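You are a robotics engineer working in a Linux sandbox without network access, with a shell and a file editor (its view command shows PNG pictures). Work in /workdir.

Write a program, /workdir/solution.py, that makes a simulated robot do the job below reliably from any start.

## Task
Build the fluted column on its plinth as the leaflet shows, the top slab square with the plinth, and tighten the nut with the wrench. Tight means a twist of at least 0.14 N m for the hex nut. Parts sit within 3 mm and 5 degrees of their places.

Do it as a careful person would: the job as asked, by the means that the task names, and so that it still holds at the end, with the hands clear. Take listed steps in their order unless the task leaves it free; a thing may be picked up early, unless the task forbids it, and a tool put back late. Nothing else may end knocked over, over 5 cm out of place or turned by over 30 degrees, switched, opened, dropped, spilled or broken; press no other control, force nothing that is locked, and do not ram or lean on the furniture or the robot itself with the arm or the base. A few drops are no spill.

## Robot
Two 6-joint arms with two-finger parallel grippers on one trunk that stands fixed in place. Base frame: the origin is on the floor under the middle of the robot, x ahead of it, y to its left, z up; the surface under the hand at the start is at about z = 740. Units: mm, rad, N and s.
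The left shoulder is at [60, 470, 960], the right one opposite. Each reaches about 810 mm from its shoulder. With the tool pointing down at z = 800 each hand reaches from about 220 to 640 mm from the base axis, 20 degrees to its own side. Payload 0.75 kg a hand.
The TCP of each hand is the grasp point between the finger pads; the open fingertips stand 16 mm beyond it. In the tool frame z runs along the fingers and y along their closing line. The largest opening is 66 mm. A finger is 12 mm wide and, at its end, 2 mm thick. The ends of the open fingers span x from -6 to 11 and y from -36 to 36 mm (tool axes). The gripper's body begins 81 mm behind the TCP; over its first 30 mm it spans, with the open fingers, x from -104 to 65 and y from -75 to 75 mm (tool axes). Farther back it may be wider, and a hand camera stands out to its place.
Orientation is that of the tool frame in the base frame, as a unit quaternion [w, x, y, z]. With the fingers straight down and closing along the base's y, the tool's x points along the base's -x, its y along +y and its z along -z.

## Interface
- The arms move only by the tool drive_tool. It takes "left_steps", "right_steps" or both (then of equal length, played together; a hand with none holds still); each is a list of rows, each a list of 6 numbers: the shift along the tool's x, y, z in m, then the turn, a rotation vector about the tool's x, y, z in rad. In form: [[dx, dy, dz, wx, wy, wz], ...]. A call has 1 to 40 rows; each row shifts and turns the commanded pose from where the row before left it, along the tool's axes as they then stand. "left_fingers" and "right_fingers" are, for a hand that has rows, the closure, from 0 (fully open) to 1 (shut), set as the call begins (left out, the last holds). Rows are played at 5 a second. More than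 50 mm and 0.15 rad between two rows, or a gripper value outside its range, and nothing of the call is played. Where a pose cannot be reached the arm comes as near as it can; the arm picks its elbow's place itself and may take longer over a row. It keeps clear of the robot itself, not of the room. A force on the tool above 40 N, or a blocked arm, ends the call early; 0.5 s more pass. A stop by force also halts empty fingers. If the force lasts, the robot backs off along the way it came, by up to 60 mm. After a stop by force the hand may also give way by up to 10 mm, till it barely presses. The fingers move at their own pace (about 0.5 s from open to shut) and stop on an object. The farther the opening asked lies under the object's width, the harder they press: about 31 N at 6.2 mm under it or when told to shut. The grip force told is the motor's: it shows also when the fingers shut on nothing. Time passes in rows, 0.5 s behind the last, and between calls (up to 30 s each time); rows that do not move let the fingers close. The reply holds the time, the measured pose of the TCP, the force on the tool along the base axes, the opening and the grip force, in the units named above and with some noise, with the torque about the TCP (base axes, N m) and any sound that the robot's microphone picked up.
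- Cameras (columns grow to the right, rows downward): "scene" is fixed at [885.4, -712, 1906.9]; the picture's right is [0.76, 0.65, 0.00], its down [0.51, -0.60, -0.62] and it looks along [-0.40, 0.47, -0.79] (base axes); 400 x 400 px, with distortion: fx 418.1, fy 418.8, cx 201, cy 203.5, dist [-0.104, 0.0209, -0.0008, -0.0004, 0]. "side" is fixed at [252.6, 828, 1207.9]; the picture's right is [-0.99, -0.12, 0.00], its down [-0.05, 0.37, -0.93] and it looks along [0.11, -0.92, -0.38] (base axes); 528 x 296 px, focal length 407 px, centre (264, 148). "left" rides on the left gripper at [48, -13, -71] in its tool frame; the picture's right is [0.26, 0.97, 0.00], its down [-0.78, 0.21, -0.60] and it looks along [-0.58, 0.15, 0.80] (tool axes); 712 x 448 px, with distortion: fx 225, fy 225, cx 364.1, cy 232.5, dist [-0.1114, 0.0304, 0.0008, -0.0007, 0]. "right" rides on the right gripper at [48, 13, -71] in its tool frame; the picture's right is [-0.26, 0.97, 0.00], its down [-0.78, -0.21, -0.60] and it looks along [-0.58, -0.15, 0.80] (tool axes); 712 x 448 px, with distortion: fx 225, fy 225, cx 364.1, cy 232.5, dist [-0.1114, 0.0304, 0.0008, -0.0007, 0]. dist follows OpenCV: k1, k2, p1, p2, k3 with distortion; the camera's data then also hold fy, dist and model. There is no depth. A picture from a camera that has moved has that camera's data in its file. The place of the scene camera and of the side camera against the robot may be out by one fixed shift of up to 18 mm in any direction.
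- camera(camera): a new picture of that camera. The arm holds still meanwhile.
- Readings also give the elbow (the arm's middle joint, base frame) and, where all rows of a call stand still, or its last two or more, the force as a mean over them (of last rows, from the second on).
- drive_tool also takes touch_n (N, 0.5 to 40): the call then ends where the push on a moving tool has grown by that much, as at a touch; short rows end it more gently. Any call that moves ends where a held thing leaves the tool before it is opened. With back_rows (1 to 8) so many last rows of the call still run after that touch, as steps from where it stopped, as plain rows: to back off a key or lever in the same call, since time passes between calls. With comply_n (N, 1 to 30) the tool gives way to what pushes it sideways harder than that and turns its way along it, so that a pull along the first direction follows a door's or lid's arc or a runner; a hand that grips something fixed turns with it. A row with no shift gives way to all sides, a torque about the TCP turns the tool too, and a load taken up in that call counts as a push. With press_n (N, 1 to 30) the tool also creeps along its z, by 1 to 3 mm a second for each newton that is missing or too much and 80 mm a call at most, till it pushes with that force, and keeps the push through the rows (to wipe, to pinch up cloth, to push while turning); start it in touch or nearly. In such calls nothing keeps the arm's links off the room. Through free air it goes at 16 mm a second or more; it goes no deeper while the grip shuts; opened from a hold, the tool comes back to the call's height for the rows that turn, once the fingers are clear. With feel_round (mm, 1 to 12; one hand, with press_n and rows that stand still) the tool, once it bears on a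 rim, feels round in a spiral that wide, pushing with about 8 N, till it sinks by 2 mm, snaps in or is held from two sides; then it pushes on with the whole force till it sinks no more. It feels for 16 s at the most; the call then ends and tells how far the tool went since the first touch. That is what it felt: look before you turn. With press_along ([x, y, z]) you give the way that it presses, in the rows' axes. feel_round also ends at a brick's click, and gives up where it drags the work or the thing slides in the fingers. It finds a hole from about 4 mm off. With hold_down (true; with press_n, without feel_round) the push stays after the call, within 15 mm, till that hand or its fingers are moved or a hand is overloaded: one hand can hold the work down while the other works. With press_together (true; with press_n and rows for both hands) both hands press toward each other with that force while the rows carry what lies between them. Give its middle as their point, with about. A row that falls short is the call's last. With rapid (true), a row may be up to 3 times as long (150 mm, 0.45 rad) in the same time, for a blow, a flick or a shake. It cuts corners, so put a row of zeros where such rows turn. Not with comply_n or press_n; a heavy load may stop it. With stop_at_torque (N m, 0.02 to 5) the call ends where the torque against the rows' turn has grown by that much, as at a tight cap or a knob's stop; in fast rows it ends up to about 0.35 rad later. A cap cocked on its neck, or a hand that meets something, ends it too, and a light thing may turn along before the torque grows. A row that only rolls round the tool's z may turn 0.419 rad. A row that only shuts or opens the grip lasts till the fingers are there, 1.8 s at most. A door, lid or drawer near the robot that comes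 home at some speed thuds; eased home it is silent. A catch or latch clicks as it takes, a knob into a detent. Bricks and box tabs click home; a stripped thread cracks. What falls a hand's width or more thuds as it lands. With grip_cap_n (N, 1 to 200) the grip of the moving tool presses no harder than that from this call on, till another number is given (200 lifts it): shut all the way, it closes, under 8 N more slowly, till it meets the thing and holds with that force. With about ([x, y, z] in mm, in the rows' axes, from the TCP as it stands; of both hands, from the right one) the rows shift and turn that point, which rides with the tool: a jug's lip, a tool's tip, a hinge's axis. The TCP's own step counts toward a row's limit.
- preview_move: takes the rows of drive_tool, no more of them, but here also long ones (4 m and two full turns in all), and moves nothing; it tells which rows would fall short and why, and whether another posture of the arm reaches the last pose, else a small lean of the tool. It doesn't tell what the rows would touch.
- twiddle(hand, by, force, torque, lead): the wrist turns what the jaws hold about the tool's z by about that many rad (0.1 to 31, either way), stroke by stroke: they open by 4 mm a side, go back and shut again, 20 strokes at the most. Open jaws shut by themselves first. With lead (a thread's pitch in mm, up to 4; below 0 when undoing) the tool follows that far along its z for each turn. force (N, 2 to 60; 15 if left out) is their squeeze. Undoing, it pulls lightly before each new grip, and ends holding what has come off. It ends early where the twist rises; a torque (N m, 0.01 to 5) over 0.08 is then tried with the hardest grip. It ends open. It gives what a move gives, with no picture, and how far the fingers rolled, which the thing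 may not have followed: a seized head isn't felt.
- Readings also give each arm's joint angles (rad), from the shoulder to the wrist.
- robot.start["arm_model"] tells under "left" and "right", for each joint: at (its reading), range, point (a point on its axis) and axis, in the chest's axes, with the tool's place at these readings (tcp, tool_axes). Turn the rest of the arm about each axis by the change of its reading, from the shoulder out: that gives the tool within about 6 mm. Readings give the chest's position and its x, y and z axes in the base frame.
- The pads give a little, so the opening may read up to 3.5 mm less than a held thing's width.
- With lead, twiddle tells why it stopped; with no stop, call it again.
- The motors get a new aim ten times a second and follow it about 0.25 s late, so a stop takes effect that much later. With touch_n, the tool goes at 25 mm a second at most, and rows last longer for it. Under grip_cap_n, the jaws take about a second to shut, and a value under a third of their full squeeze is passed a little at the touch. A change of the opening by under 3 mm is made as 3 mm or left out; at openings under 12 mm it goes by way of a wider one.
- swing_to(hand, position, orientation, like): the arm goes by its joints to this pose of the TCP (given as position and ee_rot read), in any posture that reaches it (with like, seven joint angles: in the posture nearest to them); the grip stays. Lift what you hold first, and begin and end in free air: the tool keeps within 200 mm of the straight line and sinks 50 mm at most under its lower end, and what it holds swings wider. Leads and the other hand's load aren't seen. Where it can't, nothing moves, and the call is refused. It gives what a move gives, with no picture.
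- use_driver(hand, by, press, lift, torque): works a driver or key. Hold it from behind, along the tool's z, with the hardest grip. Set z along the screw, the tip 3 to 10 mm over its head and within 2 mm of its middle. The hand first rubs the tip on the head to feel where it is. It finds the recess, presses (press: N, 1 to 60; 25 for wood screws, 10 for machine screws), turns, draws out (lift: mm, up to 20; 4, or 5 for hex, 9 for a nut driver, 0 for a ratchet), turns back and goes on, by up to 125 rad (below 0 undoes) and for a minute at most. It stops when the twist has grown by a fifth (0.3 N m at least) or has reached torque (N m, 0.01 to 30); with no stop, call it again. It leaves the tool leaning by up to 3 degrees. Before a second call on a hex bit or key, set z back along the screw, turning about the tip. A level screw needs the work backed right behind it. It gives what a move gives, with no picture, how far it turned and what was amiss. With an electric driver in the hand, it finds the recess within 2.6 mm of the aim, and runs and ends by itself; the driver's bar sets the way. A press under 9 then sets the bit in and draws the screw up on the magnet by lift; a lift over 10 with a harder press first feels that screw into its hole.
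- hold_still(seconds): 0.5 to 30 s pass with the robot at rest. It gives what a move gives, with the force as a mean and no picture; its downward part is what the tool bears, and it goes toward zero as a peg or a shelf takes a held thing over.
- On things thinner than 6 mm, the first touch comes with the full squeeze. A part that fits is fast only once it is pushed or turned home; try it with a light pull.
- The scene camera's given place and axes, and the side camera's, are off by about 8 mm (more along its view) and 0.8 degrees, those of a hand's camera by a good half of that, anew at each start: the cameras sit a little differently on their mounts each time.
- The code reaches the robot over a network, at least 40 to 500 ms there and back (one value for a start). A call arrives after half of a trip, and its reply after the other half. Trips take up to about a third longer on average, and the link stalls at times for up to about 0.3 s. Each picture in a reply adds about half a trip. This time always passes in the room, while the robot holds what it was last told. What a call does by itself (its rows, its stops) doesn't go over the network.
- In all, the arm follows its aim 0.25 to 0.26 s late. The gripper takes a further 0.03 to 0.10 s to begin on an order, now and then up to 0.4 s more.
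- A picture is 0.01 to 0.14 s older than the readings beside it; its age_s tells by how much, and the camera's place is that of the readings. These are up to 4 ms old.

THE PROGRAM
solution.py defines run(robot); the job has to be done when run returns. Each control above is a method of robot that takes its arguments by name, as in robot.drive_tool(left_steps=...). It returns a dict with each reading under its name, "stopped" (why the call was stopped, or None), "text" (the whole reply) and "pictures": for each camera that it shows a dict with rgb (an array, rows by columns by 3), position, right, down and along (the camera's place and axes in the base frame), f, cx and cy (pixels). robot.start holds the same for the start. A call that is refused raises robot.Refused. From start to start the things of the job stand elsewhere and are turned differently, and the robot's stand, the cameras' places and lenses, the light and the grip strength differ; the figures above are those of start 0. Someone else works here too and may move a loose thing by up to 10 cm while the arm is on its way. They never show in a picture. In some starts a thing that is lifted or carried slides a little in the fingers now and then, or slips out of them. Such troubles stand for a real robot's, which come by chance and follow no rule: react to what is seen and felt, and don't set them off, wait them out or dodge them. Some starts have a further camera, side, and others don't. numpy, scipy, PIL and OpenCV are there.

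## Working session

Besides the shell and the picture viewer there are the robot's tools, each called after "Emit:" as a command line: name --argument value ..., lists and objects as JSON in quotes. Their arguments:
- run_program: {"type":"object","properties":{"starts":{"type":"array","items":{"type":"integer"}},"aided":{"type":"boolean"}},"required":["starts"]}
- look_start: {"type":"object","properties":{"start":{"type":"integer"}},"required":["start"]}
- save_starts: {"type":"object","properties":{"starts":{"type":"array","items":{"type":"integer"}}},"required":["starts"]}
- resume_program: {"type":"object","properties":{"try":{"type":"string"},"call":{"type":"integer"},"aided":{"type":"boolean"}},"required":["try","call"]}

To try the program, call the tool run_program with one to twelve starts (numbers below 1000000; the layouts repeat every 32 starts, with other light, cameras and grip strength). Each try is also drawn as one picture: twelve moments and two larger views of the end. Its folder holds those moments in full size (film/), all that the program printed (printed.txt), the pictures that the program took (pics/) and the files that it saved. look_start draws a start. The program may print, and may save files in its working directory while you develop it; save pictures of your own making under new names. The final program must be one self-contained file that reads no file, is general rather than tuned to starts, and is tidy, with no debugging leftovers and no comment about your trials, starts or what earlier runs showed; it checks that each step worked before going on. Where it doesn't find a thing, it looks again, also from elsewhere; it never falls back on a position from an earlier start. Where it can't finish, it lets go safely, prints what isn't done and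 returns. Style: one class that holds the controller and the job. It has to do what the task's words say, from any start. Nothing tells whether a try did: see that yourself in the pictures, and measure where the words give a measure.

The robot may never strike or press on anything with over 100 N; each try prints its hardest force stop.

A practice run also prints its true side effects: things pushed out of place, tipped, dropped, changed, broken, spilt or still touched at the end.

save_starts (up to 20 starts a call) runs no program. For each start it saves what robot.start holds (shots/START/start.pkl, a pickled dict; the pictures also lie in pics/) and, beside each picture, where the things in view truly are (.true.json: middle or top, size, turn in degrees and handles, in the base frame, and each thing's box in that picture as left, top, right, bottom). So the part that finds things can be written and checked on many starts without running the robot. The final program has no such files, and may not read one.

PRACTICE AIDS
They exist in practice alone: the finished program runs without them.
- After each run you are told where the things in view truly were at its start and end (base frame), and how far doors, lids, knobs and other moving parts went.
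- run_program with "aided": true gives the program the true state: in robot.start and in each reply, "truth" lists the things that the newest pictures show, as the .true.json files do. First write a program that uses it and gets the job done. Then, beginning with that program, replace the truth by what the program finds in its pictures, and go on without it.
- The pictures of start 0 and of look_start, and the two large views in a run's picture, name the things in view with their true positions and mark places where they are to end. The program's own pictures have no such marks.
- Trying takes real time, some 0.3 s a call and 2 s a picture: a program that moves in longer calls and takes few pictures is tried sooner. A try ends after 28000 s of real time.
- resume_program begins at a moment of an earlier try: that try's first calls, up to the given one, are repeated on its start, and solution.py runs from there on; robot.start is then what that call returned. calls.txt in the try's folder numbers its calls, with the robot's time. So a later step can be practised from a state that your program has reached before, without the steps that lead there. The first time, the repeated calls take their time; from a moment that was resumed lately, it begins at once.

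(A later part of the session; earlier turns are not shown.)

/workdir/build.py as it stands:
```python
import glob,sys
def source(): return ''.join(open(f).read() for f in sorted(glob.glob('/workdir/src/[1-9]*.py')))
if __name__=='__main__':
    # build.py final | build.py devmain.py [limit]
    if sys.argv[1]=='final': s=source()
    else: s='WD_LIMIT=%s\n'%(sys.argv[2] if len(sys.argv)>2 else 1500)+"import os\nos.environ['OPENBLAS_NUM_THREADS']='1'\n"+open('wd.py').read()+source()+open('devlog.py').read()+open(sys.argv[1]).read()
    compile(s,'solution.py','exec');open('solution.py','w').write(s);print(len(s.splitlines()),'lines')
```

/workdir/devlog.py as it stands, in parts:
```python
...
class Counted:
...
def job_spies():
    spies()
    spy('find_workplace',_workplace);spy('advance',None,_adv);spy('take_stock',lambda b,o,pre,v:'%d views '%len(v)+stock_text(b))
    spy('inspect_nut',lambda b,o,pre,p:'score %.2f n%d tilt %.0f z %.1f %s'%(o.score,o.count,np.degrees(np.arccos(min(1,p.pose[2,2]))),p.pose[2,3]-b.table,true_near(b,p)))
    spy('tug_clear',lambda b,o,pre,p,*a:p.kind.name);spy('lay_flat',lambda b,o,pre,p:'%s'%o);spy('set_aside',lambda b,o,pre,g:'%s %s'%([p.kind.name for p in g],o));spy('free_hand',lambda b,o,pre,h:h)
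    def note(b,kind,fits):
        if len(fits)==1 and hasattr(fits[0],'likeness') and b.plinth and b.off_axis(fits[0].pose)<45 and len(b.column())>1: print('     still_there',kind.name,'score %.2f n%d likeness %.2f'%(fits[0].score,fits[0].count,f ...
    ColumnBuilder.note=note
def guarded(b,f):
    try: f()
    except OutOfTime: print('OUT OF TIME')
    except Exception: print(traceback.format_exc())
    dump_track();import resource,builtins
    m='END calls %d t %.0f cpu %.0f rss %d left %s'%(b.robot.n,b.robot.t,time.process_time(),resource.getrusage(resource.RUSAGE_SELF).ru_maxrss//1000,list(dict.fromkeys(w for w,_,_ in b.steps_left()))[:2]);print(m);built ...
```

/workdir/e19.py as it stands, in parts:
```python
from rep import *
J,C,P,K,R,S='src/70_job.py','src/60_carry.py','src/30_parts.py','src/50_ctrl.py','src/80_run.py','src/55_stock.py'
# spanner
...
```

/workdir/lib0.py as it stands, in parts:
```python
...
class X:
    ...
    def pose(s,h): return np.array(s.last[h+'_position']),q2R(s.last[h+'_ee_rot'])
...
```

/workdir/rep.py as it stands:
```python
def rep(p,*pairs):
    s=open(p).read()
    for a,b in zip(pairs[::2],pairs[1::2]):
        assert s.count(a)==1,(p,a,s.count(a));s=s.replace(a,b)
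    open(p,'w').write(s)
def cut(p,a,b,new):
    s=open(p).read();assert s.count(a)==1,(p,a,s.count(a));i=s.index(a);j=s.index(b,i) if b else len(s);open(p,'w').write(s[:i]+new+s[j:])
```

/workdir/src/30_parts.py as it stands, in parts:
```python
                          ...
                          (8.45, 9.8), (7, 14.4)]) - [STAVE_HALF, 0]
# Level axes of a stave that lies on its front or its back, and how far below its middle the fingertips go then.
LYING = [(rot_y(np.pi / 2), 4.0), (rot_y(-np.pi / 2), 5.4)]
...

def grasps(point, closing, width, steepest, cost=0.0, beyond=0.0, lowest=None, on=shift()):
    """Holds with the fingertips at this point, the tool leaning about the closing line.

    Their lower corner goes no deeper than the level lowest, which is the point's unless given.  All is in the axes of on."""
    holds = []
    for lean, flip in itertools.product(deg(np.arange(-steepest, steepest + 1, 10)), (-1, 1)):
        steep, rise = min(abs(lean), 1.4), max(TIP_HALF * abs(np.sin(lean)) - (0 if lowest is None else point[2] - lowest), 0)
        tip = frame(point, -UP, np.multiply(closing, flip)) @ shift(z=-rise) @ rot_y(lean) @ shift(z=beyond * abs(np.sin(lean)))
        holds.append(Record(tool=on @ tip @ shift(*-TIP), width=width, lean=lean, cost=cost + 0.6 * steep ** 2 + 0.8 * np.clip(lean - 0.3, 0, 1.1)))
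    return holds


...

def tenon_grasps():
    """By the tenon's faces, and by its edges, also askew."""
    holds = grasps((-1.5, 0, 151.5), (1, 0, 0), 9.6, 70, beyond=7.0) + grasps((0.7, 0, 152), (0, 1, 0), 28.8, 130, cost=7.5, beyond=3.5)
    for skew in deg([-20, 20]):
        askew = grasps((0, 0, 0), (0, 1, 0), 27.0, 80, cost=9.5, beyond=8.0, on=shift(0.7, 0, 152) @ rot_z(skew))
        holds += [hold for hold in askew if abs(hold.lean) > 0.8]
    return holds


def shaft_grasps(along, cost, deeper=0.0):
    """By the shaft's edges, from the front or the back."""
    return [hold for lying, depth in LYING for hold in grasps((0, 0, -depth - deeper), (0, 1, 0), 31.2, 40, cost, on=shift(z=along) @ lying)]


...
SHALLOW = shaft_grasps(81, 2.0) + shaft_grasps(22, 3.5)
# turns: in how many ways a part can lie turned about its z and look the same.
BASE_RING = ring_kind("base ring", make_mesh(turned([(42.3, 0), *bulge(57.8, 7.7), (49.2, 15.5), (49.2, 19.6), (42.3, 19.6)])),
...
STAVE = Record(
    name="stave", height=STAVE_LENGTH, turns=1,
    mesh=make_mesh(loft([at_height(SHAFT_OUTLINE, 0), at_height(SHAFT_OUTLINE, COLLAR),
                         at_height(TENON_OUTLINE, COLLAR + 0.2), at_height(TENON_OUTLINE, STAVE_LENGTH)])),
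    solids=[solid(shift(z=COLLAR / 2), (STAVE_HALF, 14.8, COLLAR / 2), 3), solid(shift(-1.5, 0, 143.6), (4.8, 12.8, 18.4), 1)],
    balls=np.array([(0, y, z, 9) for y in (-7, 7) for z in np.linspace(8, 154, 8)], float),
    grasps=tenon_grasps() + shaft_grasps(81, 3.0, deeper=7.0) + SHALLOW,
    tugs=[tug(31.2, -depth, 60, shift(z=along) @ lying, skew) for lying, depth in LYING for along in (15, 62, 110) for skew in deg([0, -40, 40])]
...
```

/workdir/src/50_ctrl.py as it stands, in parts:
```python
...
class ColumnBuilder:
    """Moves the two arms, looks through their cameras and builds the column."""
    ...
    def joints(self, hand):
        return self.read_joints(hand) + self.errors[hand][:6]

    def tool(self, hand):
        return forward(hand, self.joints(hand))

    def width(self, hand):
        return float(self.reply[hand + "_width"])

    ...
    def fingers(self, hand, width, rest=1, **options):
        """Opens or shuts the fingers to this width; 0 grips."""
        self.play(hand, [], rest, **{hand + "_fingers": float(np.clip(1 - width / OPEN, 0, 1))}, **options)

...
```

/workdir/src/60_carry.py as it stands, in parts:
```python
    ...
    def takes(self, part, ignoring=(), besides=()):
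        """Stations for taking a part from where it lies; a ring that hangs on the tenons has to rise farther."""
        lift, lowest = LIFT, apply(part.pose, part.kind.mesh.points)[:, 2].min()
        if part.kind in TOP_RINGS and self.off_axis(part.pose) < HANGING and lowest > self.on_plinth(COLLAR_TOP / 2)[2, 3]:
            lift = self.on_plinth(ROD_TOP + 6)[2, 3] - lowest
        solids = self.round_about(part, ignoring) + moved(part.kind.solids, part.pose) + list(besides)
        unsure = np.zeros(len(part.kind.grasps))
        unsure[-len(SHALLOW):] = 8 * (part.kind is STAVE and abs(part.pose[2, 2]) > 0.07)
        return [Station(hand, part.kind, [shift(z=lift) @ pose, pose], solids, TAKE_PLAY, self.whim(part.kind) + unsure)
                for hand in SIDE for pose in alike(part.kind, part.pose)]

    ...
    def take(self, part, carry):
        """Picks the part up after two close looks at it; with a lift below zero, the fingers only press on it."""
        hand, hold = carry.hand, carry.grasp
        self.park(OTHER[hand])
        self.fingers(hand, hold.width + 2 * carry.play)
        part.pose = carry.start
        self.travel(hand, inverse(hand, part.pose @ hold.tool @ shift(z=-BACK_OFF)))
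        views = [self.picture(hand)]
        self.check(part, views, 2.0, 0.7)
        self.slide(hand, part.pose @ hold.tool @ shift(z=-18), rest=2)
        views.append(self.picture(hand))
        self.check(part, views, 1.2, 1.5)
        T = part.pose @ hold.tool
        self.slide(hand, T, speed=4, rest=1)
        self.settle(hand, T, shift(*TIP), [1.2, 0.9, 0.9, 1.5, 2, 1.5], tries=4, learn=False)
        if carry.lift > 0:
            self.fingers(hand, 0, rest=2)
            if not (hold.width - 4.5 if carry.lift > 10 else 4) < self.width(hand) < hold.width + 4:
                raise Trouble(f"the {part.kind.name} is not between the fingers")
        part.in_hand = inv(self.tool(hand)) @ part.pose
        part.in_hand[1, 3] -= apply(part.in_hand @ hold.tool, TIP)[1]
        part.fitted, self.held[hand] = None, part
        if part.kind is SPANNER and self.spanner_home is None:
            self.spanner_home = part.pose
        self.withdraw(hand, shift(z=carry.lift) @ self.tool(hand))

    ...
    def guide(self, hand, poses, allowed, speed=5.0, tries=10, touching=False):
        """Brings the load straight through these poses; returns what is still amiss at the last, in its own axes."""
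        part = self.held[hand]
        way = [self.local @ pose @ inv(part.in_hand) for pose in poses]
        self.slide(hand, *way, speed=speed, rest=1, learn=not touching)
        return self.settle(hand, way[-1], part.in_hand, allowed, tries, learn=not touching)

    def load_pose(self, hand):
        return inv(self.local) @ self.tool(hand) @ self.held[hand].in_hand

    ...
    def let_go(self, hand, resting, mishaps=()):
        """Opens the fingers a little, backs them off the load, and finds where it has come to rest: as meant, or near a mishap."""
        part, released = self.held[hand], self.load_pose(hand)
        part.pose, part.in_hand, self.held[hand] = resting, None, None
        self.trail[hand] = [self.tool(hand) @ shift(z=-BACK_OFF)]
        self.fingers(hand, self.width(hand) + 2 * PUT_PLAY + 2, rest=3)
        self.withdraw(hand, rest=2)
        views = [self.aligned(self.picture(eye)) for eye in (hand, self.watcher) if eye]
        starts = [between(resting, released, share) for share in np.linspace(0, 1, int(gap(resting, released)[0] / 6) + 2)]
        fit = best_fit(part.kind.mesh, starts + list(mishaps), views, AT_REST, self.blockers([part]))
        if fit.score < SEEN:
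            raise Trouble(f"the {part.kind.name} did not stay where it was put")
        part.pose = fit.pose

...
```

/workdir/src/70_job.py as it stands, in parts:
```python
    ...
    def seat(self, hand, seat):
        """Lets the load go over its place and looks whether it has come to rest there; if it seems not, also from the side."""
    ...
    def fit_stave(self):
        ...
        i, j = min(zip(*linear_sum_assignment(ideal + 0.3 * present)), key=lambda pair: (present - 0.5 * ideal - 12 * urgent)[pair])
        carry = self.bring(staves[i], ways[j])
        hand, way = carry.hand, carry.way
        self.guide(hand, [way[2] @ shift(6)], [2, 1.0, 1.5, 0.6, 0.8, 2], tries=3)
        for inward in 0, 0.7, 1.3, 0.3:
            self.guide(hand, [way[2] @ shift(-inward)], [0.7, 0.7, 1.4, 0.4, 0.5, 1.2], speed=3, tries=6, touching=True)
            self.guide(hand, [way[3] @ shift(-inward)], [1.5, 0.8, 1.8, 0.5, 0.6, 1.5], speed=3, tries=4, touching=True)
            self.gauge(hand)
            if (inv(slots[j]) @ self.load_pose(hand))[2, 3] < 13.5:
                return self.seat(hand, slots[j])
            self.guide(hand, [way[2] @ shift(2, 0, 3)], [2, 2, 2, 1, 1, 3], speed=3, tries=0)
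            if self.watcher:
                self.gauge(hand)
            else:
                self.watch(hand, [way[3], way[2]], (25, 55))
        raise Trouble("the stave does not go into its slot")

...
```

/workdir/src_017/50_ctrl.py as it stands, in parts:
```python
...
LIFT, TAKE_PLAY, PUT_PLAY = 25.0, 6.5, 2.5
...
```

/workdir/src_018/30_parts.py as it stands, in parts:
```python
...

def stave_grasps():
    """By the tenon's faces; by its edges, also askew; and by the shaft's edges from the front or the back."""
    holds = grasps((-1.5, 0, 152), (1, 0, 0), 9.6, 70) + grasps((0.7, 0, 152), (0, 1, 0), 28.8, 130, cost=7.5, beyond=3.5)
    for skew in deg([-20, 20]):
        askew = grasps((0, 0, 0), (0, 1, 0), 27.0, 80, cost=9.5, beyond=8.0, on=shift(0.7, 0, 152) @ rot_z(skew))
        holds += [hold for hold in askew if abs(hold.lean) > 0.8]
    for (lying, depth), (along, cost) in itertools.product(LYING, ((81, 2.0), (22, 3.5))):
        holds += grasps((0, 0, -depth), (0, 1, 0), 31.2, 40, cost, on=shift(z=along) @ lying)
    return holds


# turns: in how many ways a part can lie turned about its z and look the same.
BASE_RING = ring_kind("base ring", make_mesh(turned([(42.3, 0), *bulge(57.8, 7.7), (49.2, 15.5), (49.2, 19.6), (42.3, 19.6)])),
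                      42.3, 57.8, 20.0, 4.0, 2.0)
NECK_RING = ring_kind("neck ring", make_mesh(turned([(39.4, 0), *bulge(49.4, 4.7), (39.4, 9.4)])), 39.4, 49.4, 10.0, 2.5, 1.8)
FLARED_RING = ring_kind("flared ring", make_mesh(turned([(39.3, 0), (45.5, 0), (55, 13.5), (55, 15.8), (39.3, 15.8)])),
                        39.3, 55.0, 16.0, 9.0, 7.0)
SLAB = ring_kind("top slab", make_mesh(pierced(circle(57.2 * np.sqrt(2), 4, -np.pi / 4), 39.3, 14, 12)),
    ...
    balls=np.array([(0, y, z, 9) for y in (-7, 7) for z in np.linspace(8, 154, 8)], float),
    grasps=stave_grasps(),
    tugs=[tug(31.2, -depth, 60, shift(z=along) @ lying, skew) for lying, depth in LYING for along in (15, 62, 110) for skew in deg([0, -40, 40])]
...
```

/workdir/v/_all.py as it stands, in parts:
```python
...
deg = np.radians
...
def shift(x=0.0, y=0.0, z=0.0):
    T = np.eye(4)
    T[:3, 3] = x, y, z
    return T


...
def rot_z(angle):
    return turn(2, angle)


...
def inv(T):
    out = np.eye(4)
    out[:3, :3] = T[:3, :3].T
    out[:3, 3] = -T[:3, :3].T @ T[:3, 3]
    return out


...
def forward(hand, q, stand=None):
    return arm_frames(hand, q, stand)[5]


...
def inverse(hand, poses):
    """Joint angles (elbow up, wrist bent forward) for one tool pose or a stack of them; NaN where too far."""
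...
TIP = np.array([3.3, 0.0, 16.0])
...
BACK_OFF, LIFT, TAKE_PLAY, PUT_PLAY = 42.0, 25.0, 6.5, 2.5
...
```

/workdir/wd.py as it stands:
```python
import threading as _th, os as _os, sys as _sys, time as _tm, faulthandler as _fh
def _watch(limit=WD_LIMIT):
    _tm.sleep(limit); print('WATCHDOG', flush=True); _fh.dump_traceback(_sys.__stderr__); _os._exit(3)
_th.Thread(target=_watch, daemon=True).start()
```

```bash
cd /workdir && cat > e19b.py <<'E'
from rep import *
J,C,P,K,R,S='src/70_job.py','src/60_carry.py','src/30_parts.py','src/50_ctrl.py','src/80_run.py','src/55_stock.py'
cut(P,'def tenon_grasps():','# turns: in how many','''def stave_grasps():
    """By the tenon's faces; by its edges, also askew; and by the shaft's edges from the front or the back.

    The edges slope, so the shallow holds that the table allows would squeeze a stave out of the fingers if it did not lie flat."""
    holds = grasps((-1.5, 0, 151.5), (1, 0, 0), 9.6, 70, beyond=7.0)
    for steepest, beyond, flat in (130, 3.5, True), (80, 7.5, False):
        holds += grasps((0.7, 0, 152), (0, 1, 0), 28.8, steepest, cost=7.5, beyond=beyond, flat=flat)
    for skew in deg([-20, 20]):
        askew = grasps((0, 0, 0), (0, 1, 0), 27.0, 80, cost=9.5, beyond=8.0, on=shift(0.7, 0, 152) @ rot_z(skew))
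        holds += [hold for hold in askew if abs(hold.lean) > 0.8]
    for (lying, depth), flat in zip(LYING, (None, True)):
        for along, cost in (81, 2.0), (22, 3.5):
            holds += grasps((0, 0, -depth), (0, 1, 0), 31.2, 40, cost, on=shift(z=along) @ lying, flat=flat)
    return holds + grasps((0, 0, -11.5), (0, 1, 0), 31.2, 40, 2.5, on=shift(z=81) @ LYING[1][0], flat=False)


''')
rep(P,'grasps=tenon_grasps() + shaft_grasps(81, 3.0, deeper=7.0) + SHALLOW,','grasps=stave_grasps(),')
rep(P,'lowest=None, on=shift()):','lowest=None, on=shift(), flat=None):')
rep(P,'''All is in the axes of on."""''','''All is in the axes of on.
    flat tells whether they suit only a part that lies on its side, or only one that does not."""''')
rep(P,'''        holds.append(Record(tool=on @ tip @ shift(*-TIP), width=width, lean=lean, cost=cost + 0.6 * steep ** 2 + 0.8 * np.clip(lean - 0.3, 0, 1.1)))
''','''        holds.append(Record(tool=on @ tip @ shift(*-TIP), width=width, lean=lean, flat=flat,
                            cost=cost + 0.6 * steep ** 2 + 0.8 * np.clip(lean - 0.3, 0, 1.1)))
''')
rep(P,"# Level axes of a stave that lies on its front or its back,","# Level axes of a stave that lies on its back or its front,")
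rep(C,'''        unsure = np.zeros(len(part.kind.grasps))
        unsure[-len(SHALLOW):] = 8 * (part.kind is STAVE and abs(part.pose[2, 2]) > 0.07)
''','''        unsure = [8 * (hold.flat not in (None, abs(part.pose[2, 2]) < 0.07)) for hold in part.kind.grasps]
''')
rep(C,'(hold.width - 4.5 if carry.lift > 10 else 4)','(0.88 * hold.width - 3.3 if carry.lift > 10 else 4)')
rep(C,'''        self.trail[hand] = [self.tool(hand) @ shift(z=-BACK_OFF)]
        self.fingers(hand, self.width(hand) + 2 * PUT_PLAY + 2, rest=3)
''','''        self.trail[hand] = [self.tool(hand) @ shift(z=-BACK_OFF)]
        if np.isnan(inverse(hand, self.trail[hand][0])).any():
            self.trail[hand] = [forward(hand, self.joints(hand) - [0, 0.07, 0, 0, 0, 0])]
        self.fingers(hand, self.width(hand) + 2 * PUT_PLAY + 2, rest=3)
''')
rep(J,'''            if (inv(slots[j]) @ self.load_pose(hand))[2, 3] < 13.5:
                return self.seat(hand, slots[j])
            self.guide(hand, [way[2] @ shift(2, 0, 3)], [2, 2, 2, 1, 1, 3], speed=3, tries=0)
''','''            foot = (inv(slots[j]) @ self.load_pose(hand))[:3, 3]
            if foot[2] < 13.5 and np.hypot(*foot[:2]) < 12:
                return self.seat(hand, slots[j])
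            raised = shift(z=max(20 - foot[2], 0)) @ self.load_pose(hand)
            self.guide(hand, [raised, way[2] @ shift(2, 0, 3)], [2, 2, 2, 1, 1, 3], speed=3, tries=0)
''')
E
python3 e19b.py && cat > x19.py <<'E'
def run(robot):
    r=Counted(robot);r.cap=2250;b=ColumnBuilder(r);b.G=np.eye(4);job_spies();print(os.getcwd())
    adv=ColumnBuilder.advance
    def g(b):
        try: adv(b)
        except Trouble: raise
        except Exception: print(traceback.format_exc());raise
    ColumnBuilder.advance=g
    guarded(b,b.build)
E
python3 build.py x19.py 6000 && (time ALL=1 W=520 ./mk.sh "4 6 29 31" "11 18 19 0") ; grep -h "take.*stave" runs/01[5-8]*/log.txt | grep -v "w9.6\|take_stock" | awk '{print $6,$8,$10,$12}' | sort | uniq -c | tr '\n' ';'
```

```text
2618 lines
4 [558. -64.] BRr-30(5.0) *lB-60(22.1) rA-70(5.3) rA-60(3.5) rA-40(3.5) lA-50(4.9) lA-50(5.6) rA-50(6.6) lA-60(9.3) *rM-20(10.9) rA-30(3.7) | NRr-40(4.4) <182,23,82> FRr-40(4.0) <209,37,129> SLr-40(4.2) <175,47,95> STr-50(3.8) <161,31,143> NUr-30(6.7) <174,16,141> sweep 60 lean -40 SP*r-20(8.8) SPr-30(4.5) <178,43,161> (+32>-22:52) (+41>+5:85) SPr-20(3.2) [The column is built and its nut is tight.] calls 463 t 808 cpu 26
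6 [515. -10.] BRr-30(5.0) rK-80(14.5) lA-40(2.9) lA-40(3.4) lA-40(3.8) lA-30(5.3) *lB-70(24.5) rA-60(6.1) *lM+20(12.5) rA-30(3.9) *lB+40(20.2) rA-30(3.9) | NRr-40(4.6) <182,42,117> ST*r-20(6.2) FRr-40(4.1) <194,34,140> SLr-40(3.4) <193,36,88> STr-50(3.6) <149,31,170> NUr-40(5.8) <174,34,153> sweep 60 lean -40 SPl-30(5.2) <151,54,64> (-2>-32:28) (+31>-32:87) [The column is built and its nut is tight.] calls 468 t 787 cpu 27
29 [515.  40.] BRr+30(8.0) *rA-70(10.8) rA-40(3.2) lA-30(2.8) lA-30(2.8) lA-30(3.1) lA-30(3.0) lA-50(5.7) lA-50(5.8) rA-50(6.2) | NRr-50(10.3) <157,38,111> FRr-50(10.4) <180,41,107> SLr-50(4.6) <169,48,81> STl-50(6.8) <171,37,149> NUl-30(9.0) <171,21,82> sweep 60 lean -50 SPl-20(4.8) <167,35,73> (-5>-35:27) (+27>-35:87) [The column is built and its nut is tight.] calls 410 t 671 cpu 26
31 [465.  40.] BRr-30(5.0) ST*r+20(4.8) lA-30(2.7) lA-20(2.7) lA-20(2.8) lA+10(3.4) lA-40(4.7) lA-50(4.9) *lM+20(12.9) rA-30(4.6) *lM+20(12.2) rA-30(4.2) | NRr-40(4.3) <182,42,117> FRr-40(3.9) <188,43,126> SLr-40(3.4) <185,40,150> STr+40(3.7) <153,35,176> NUl-20(7.8) <187,15,75> sweep 120 lean -40 SPl-10(4.6) <170,37,67> (-2>-32:28) (+31>-32:88) [The column is built and its nut is tight.] calls 449 t 755 cpu 25
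11 [465.  40.] *rM-20(8.5) BRr-30(5.0) lA-30(2.7) lA+20(2.7) lA+20(2.8) rA-30(3.2) lA-40(3.3) lA-20(3.5) *lM-30(11.6) lA-40(4.2) *lM-10(11.9) *lM+20(11.5) rA-40(4.1) | NRr-40(4.4) <182,42,117> FRr-40(3.7) <188,43,126> SLr-40(3.4) <195,46,149> STr-50(18.4) TUG[585. -41. 124.]>[ 551. -124.  124.] STr-40(11.5) TUG[ 551. -124.  124.]>[ 514. -155.   -6.] STr-50(3.6) <173,35,156> NUl-20(6.7) <184,34,80> sweep 120 lean -40 SPl-10(4.6) <170,44,89> (-2>-32:28) (+31>-32:88) [The column is built and its nut is tight.] calls 4
18 [465.  40.] BRr-30(5.1) lA-30(3.3) lA+20(2.7) lA-20(2.8) lA-20(2.9) lA-40(4.7) lA-50(5.1) lA-20(6.7) *lA-70(11.8) rA-30(3.9) | NRr-40(4.3) <173,32,129> FRr-40(3.8) <179,35,117> SLr-40(3.6) <178,41,133> STr-50(3.5) <154,33,144> NUl-30(3.8) <174,29,64> sweep 120 lean -40 SPl-10(4.6) <158,33,67> (-2>-32:28) (+31>-32:88) [The column is built and its nut is tight.] calls 408 t 669 cpu 19
19 [515. -10.] BRr-30(5.0) lA-40(2.9) lA-40(3.6) lA+30(4.3) rM-30(4.8) lA-30(5.3) *lM+20(14.7) rA-60(5.7) *lM-30(14.9) rA-30(3.9) *lA-50(10.5) rA-30(3.9) | NRr-40(4.7) <182,42,117> FRr-40(4.2) <190,37,123> SLr-40(3.3) <183,42,95> STl-50(7.1) <174,38,140> NUr-30(13.3) TUG[390. -12. -91.]>[372. -30. -91.] NUr-40(5.3) <165,17,179> sweep 60 lean -40 SPl-30(5.2) <142,32,117> (-2>-32:27) (+31>-32:88) [The column is built and its nut is tight.] calls 472 t 796 cpu 25
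0 [414.  -7.] BRr-30(4.8) lB-50(10.5) lA-30(2.8) lA-30(2.8) lA-20(2.8) lA-20(2.8) lA-40(5.7) rA-40(6.0) lA-50(8.2) | NRr-30(3.5) <198,45,168> FRr-30(2.9) <192,38,144> SLr-30(2.8) <188,38,139> STl-50(3.0) <155,35,171> NUr-20(6.5) <171,36,167> sweep 120 lean -40 SPl-10(4.5) <138,50,129> (+5>-40:42) (+23>-25:88) [The column is built and its nut is tight.] calls 399 t 652 cpu 25
      1 w27.0 -50 21.6 25.8;      1 w27.0 -60 13.6 25.6;      1 w28.8 -20 5.7 27.8;      1 w28.8 -30 14.0 27.9;      1 w28.8 -30 4.8 27.8;      1 w28.8 -30 6.5 27.7;      1 w28.8 -30 6.5 27.9;      1 w28.8 -30 6.7 27.7;      1 w28.8 -30 7.2 27.7;      1 w28.8 -30 7.3 27.7;      1 w28.8 -30 7.7 27.8;      2 w28.8 -30 8.2 27.8;      1 w28.8 -30 9.5 27.8;      2 w28.8 -40 4.9 27.9;      1 w28.8 -40 7.0 27.5;      2 w28.8 -40 7.3 27.7;      1 w28.8 -40 7.5 27.8;      1 w28.8 -40 7.6 27.8;      1 w28.8 -40 7.6 27.9;      1 w28.8 -40 8.2 27.7;      1 w28.8 -40 8.3 27.8;      1 w28.8 -40 8.3 28.0;      1 w28.8 -40 8.7 27.8;      1 w28.8 -40 8.7 27.9;      1 w28.8 -40 9.1 27.7;      1 w28.8 -40 9.2 27.7;      1 w28.8 -50 13.2 27.9;      1 w28.8 -50 13.8 27.7;      1 w28.8 -50 7.6 27.7;      1 w28.8 -60 19.7 27.8;      1 w28.8 -80 12.0 27.8;      1 w28.8 40 12.0 27.8;      1 w31.2 -10 11.4 30.0;      1 w31.2 -10 11.6 30.1;      1 w31.2 -20 11.4 28.6;      1 w31.2 -20 16.9 29.8;      1 w31.2 -20 7.5 29.8;      1 w31.2 -30 10.2 29.8;      1 w31.2 -30 10.6 29.8;      1 w31.2 -30 10.8 28.0;      1 w31.2 -30 11.0 29.8;      1 w31.2 -30 11.0 30.1;      1 w31.2 -30 12.3 29.9;      1 w31.2 -30 14.1 28.9;      1 w31.2 -30 19.1 29.8;      1 w31.2 -30 9.9 30.0;      1 w31.2 -40 13.4 30.0;      1 w31.2 -40 14.8 29.1;      1 w31.2 -40 15.1 30.3;      1 w31.2 0 15.6 28.3;      1 w31.2 10 10.9 30.0;      1 w31.2 10 14.5 30.2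;      1 w31.2 10 7.9 30.1;      1 w31.2 20 12.2 30.0;      1 w31.2 20 12.3 9.6;      1 w31.2 20 14.8 30.3;      1 w31.2 20 17.8 30.0;      1 w31.2 30 11.5 30.0;      1 w31.2 30 13.6 30.0;      1 w31.2 40 14.1 30.3;real	1m57.554s
user	3m36.957s
sys	0m0.432s
```

```bash
cd /workdir && rm -rf src_019 && cp -r src src_019 && python3 build.py x19.py 6000
```

```text
2618 lines
```

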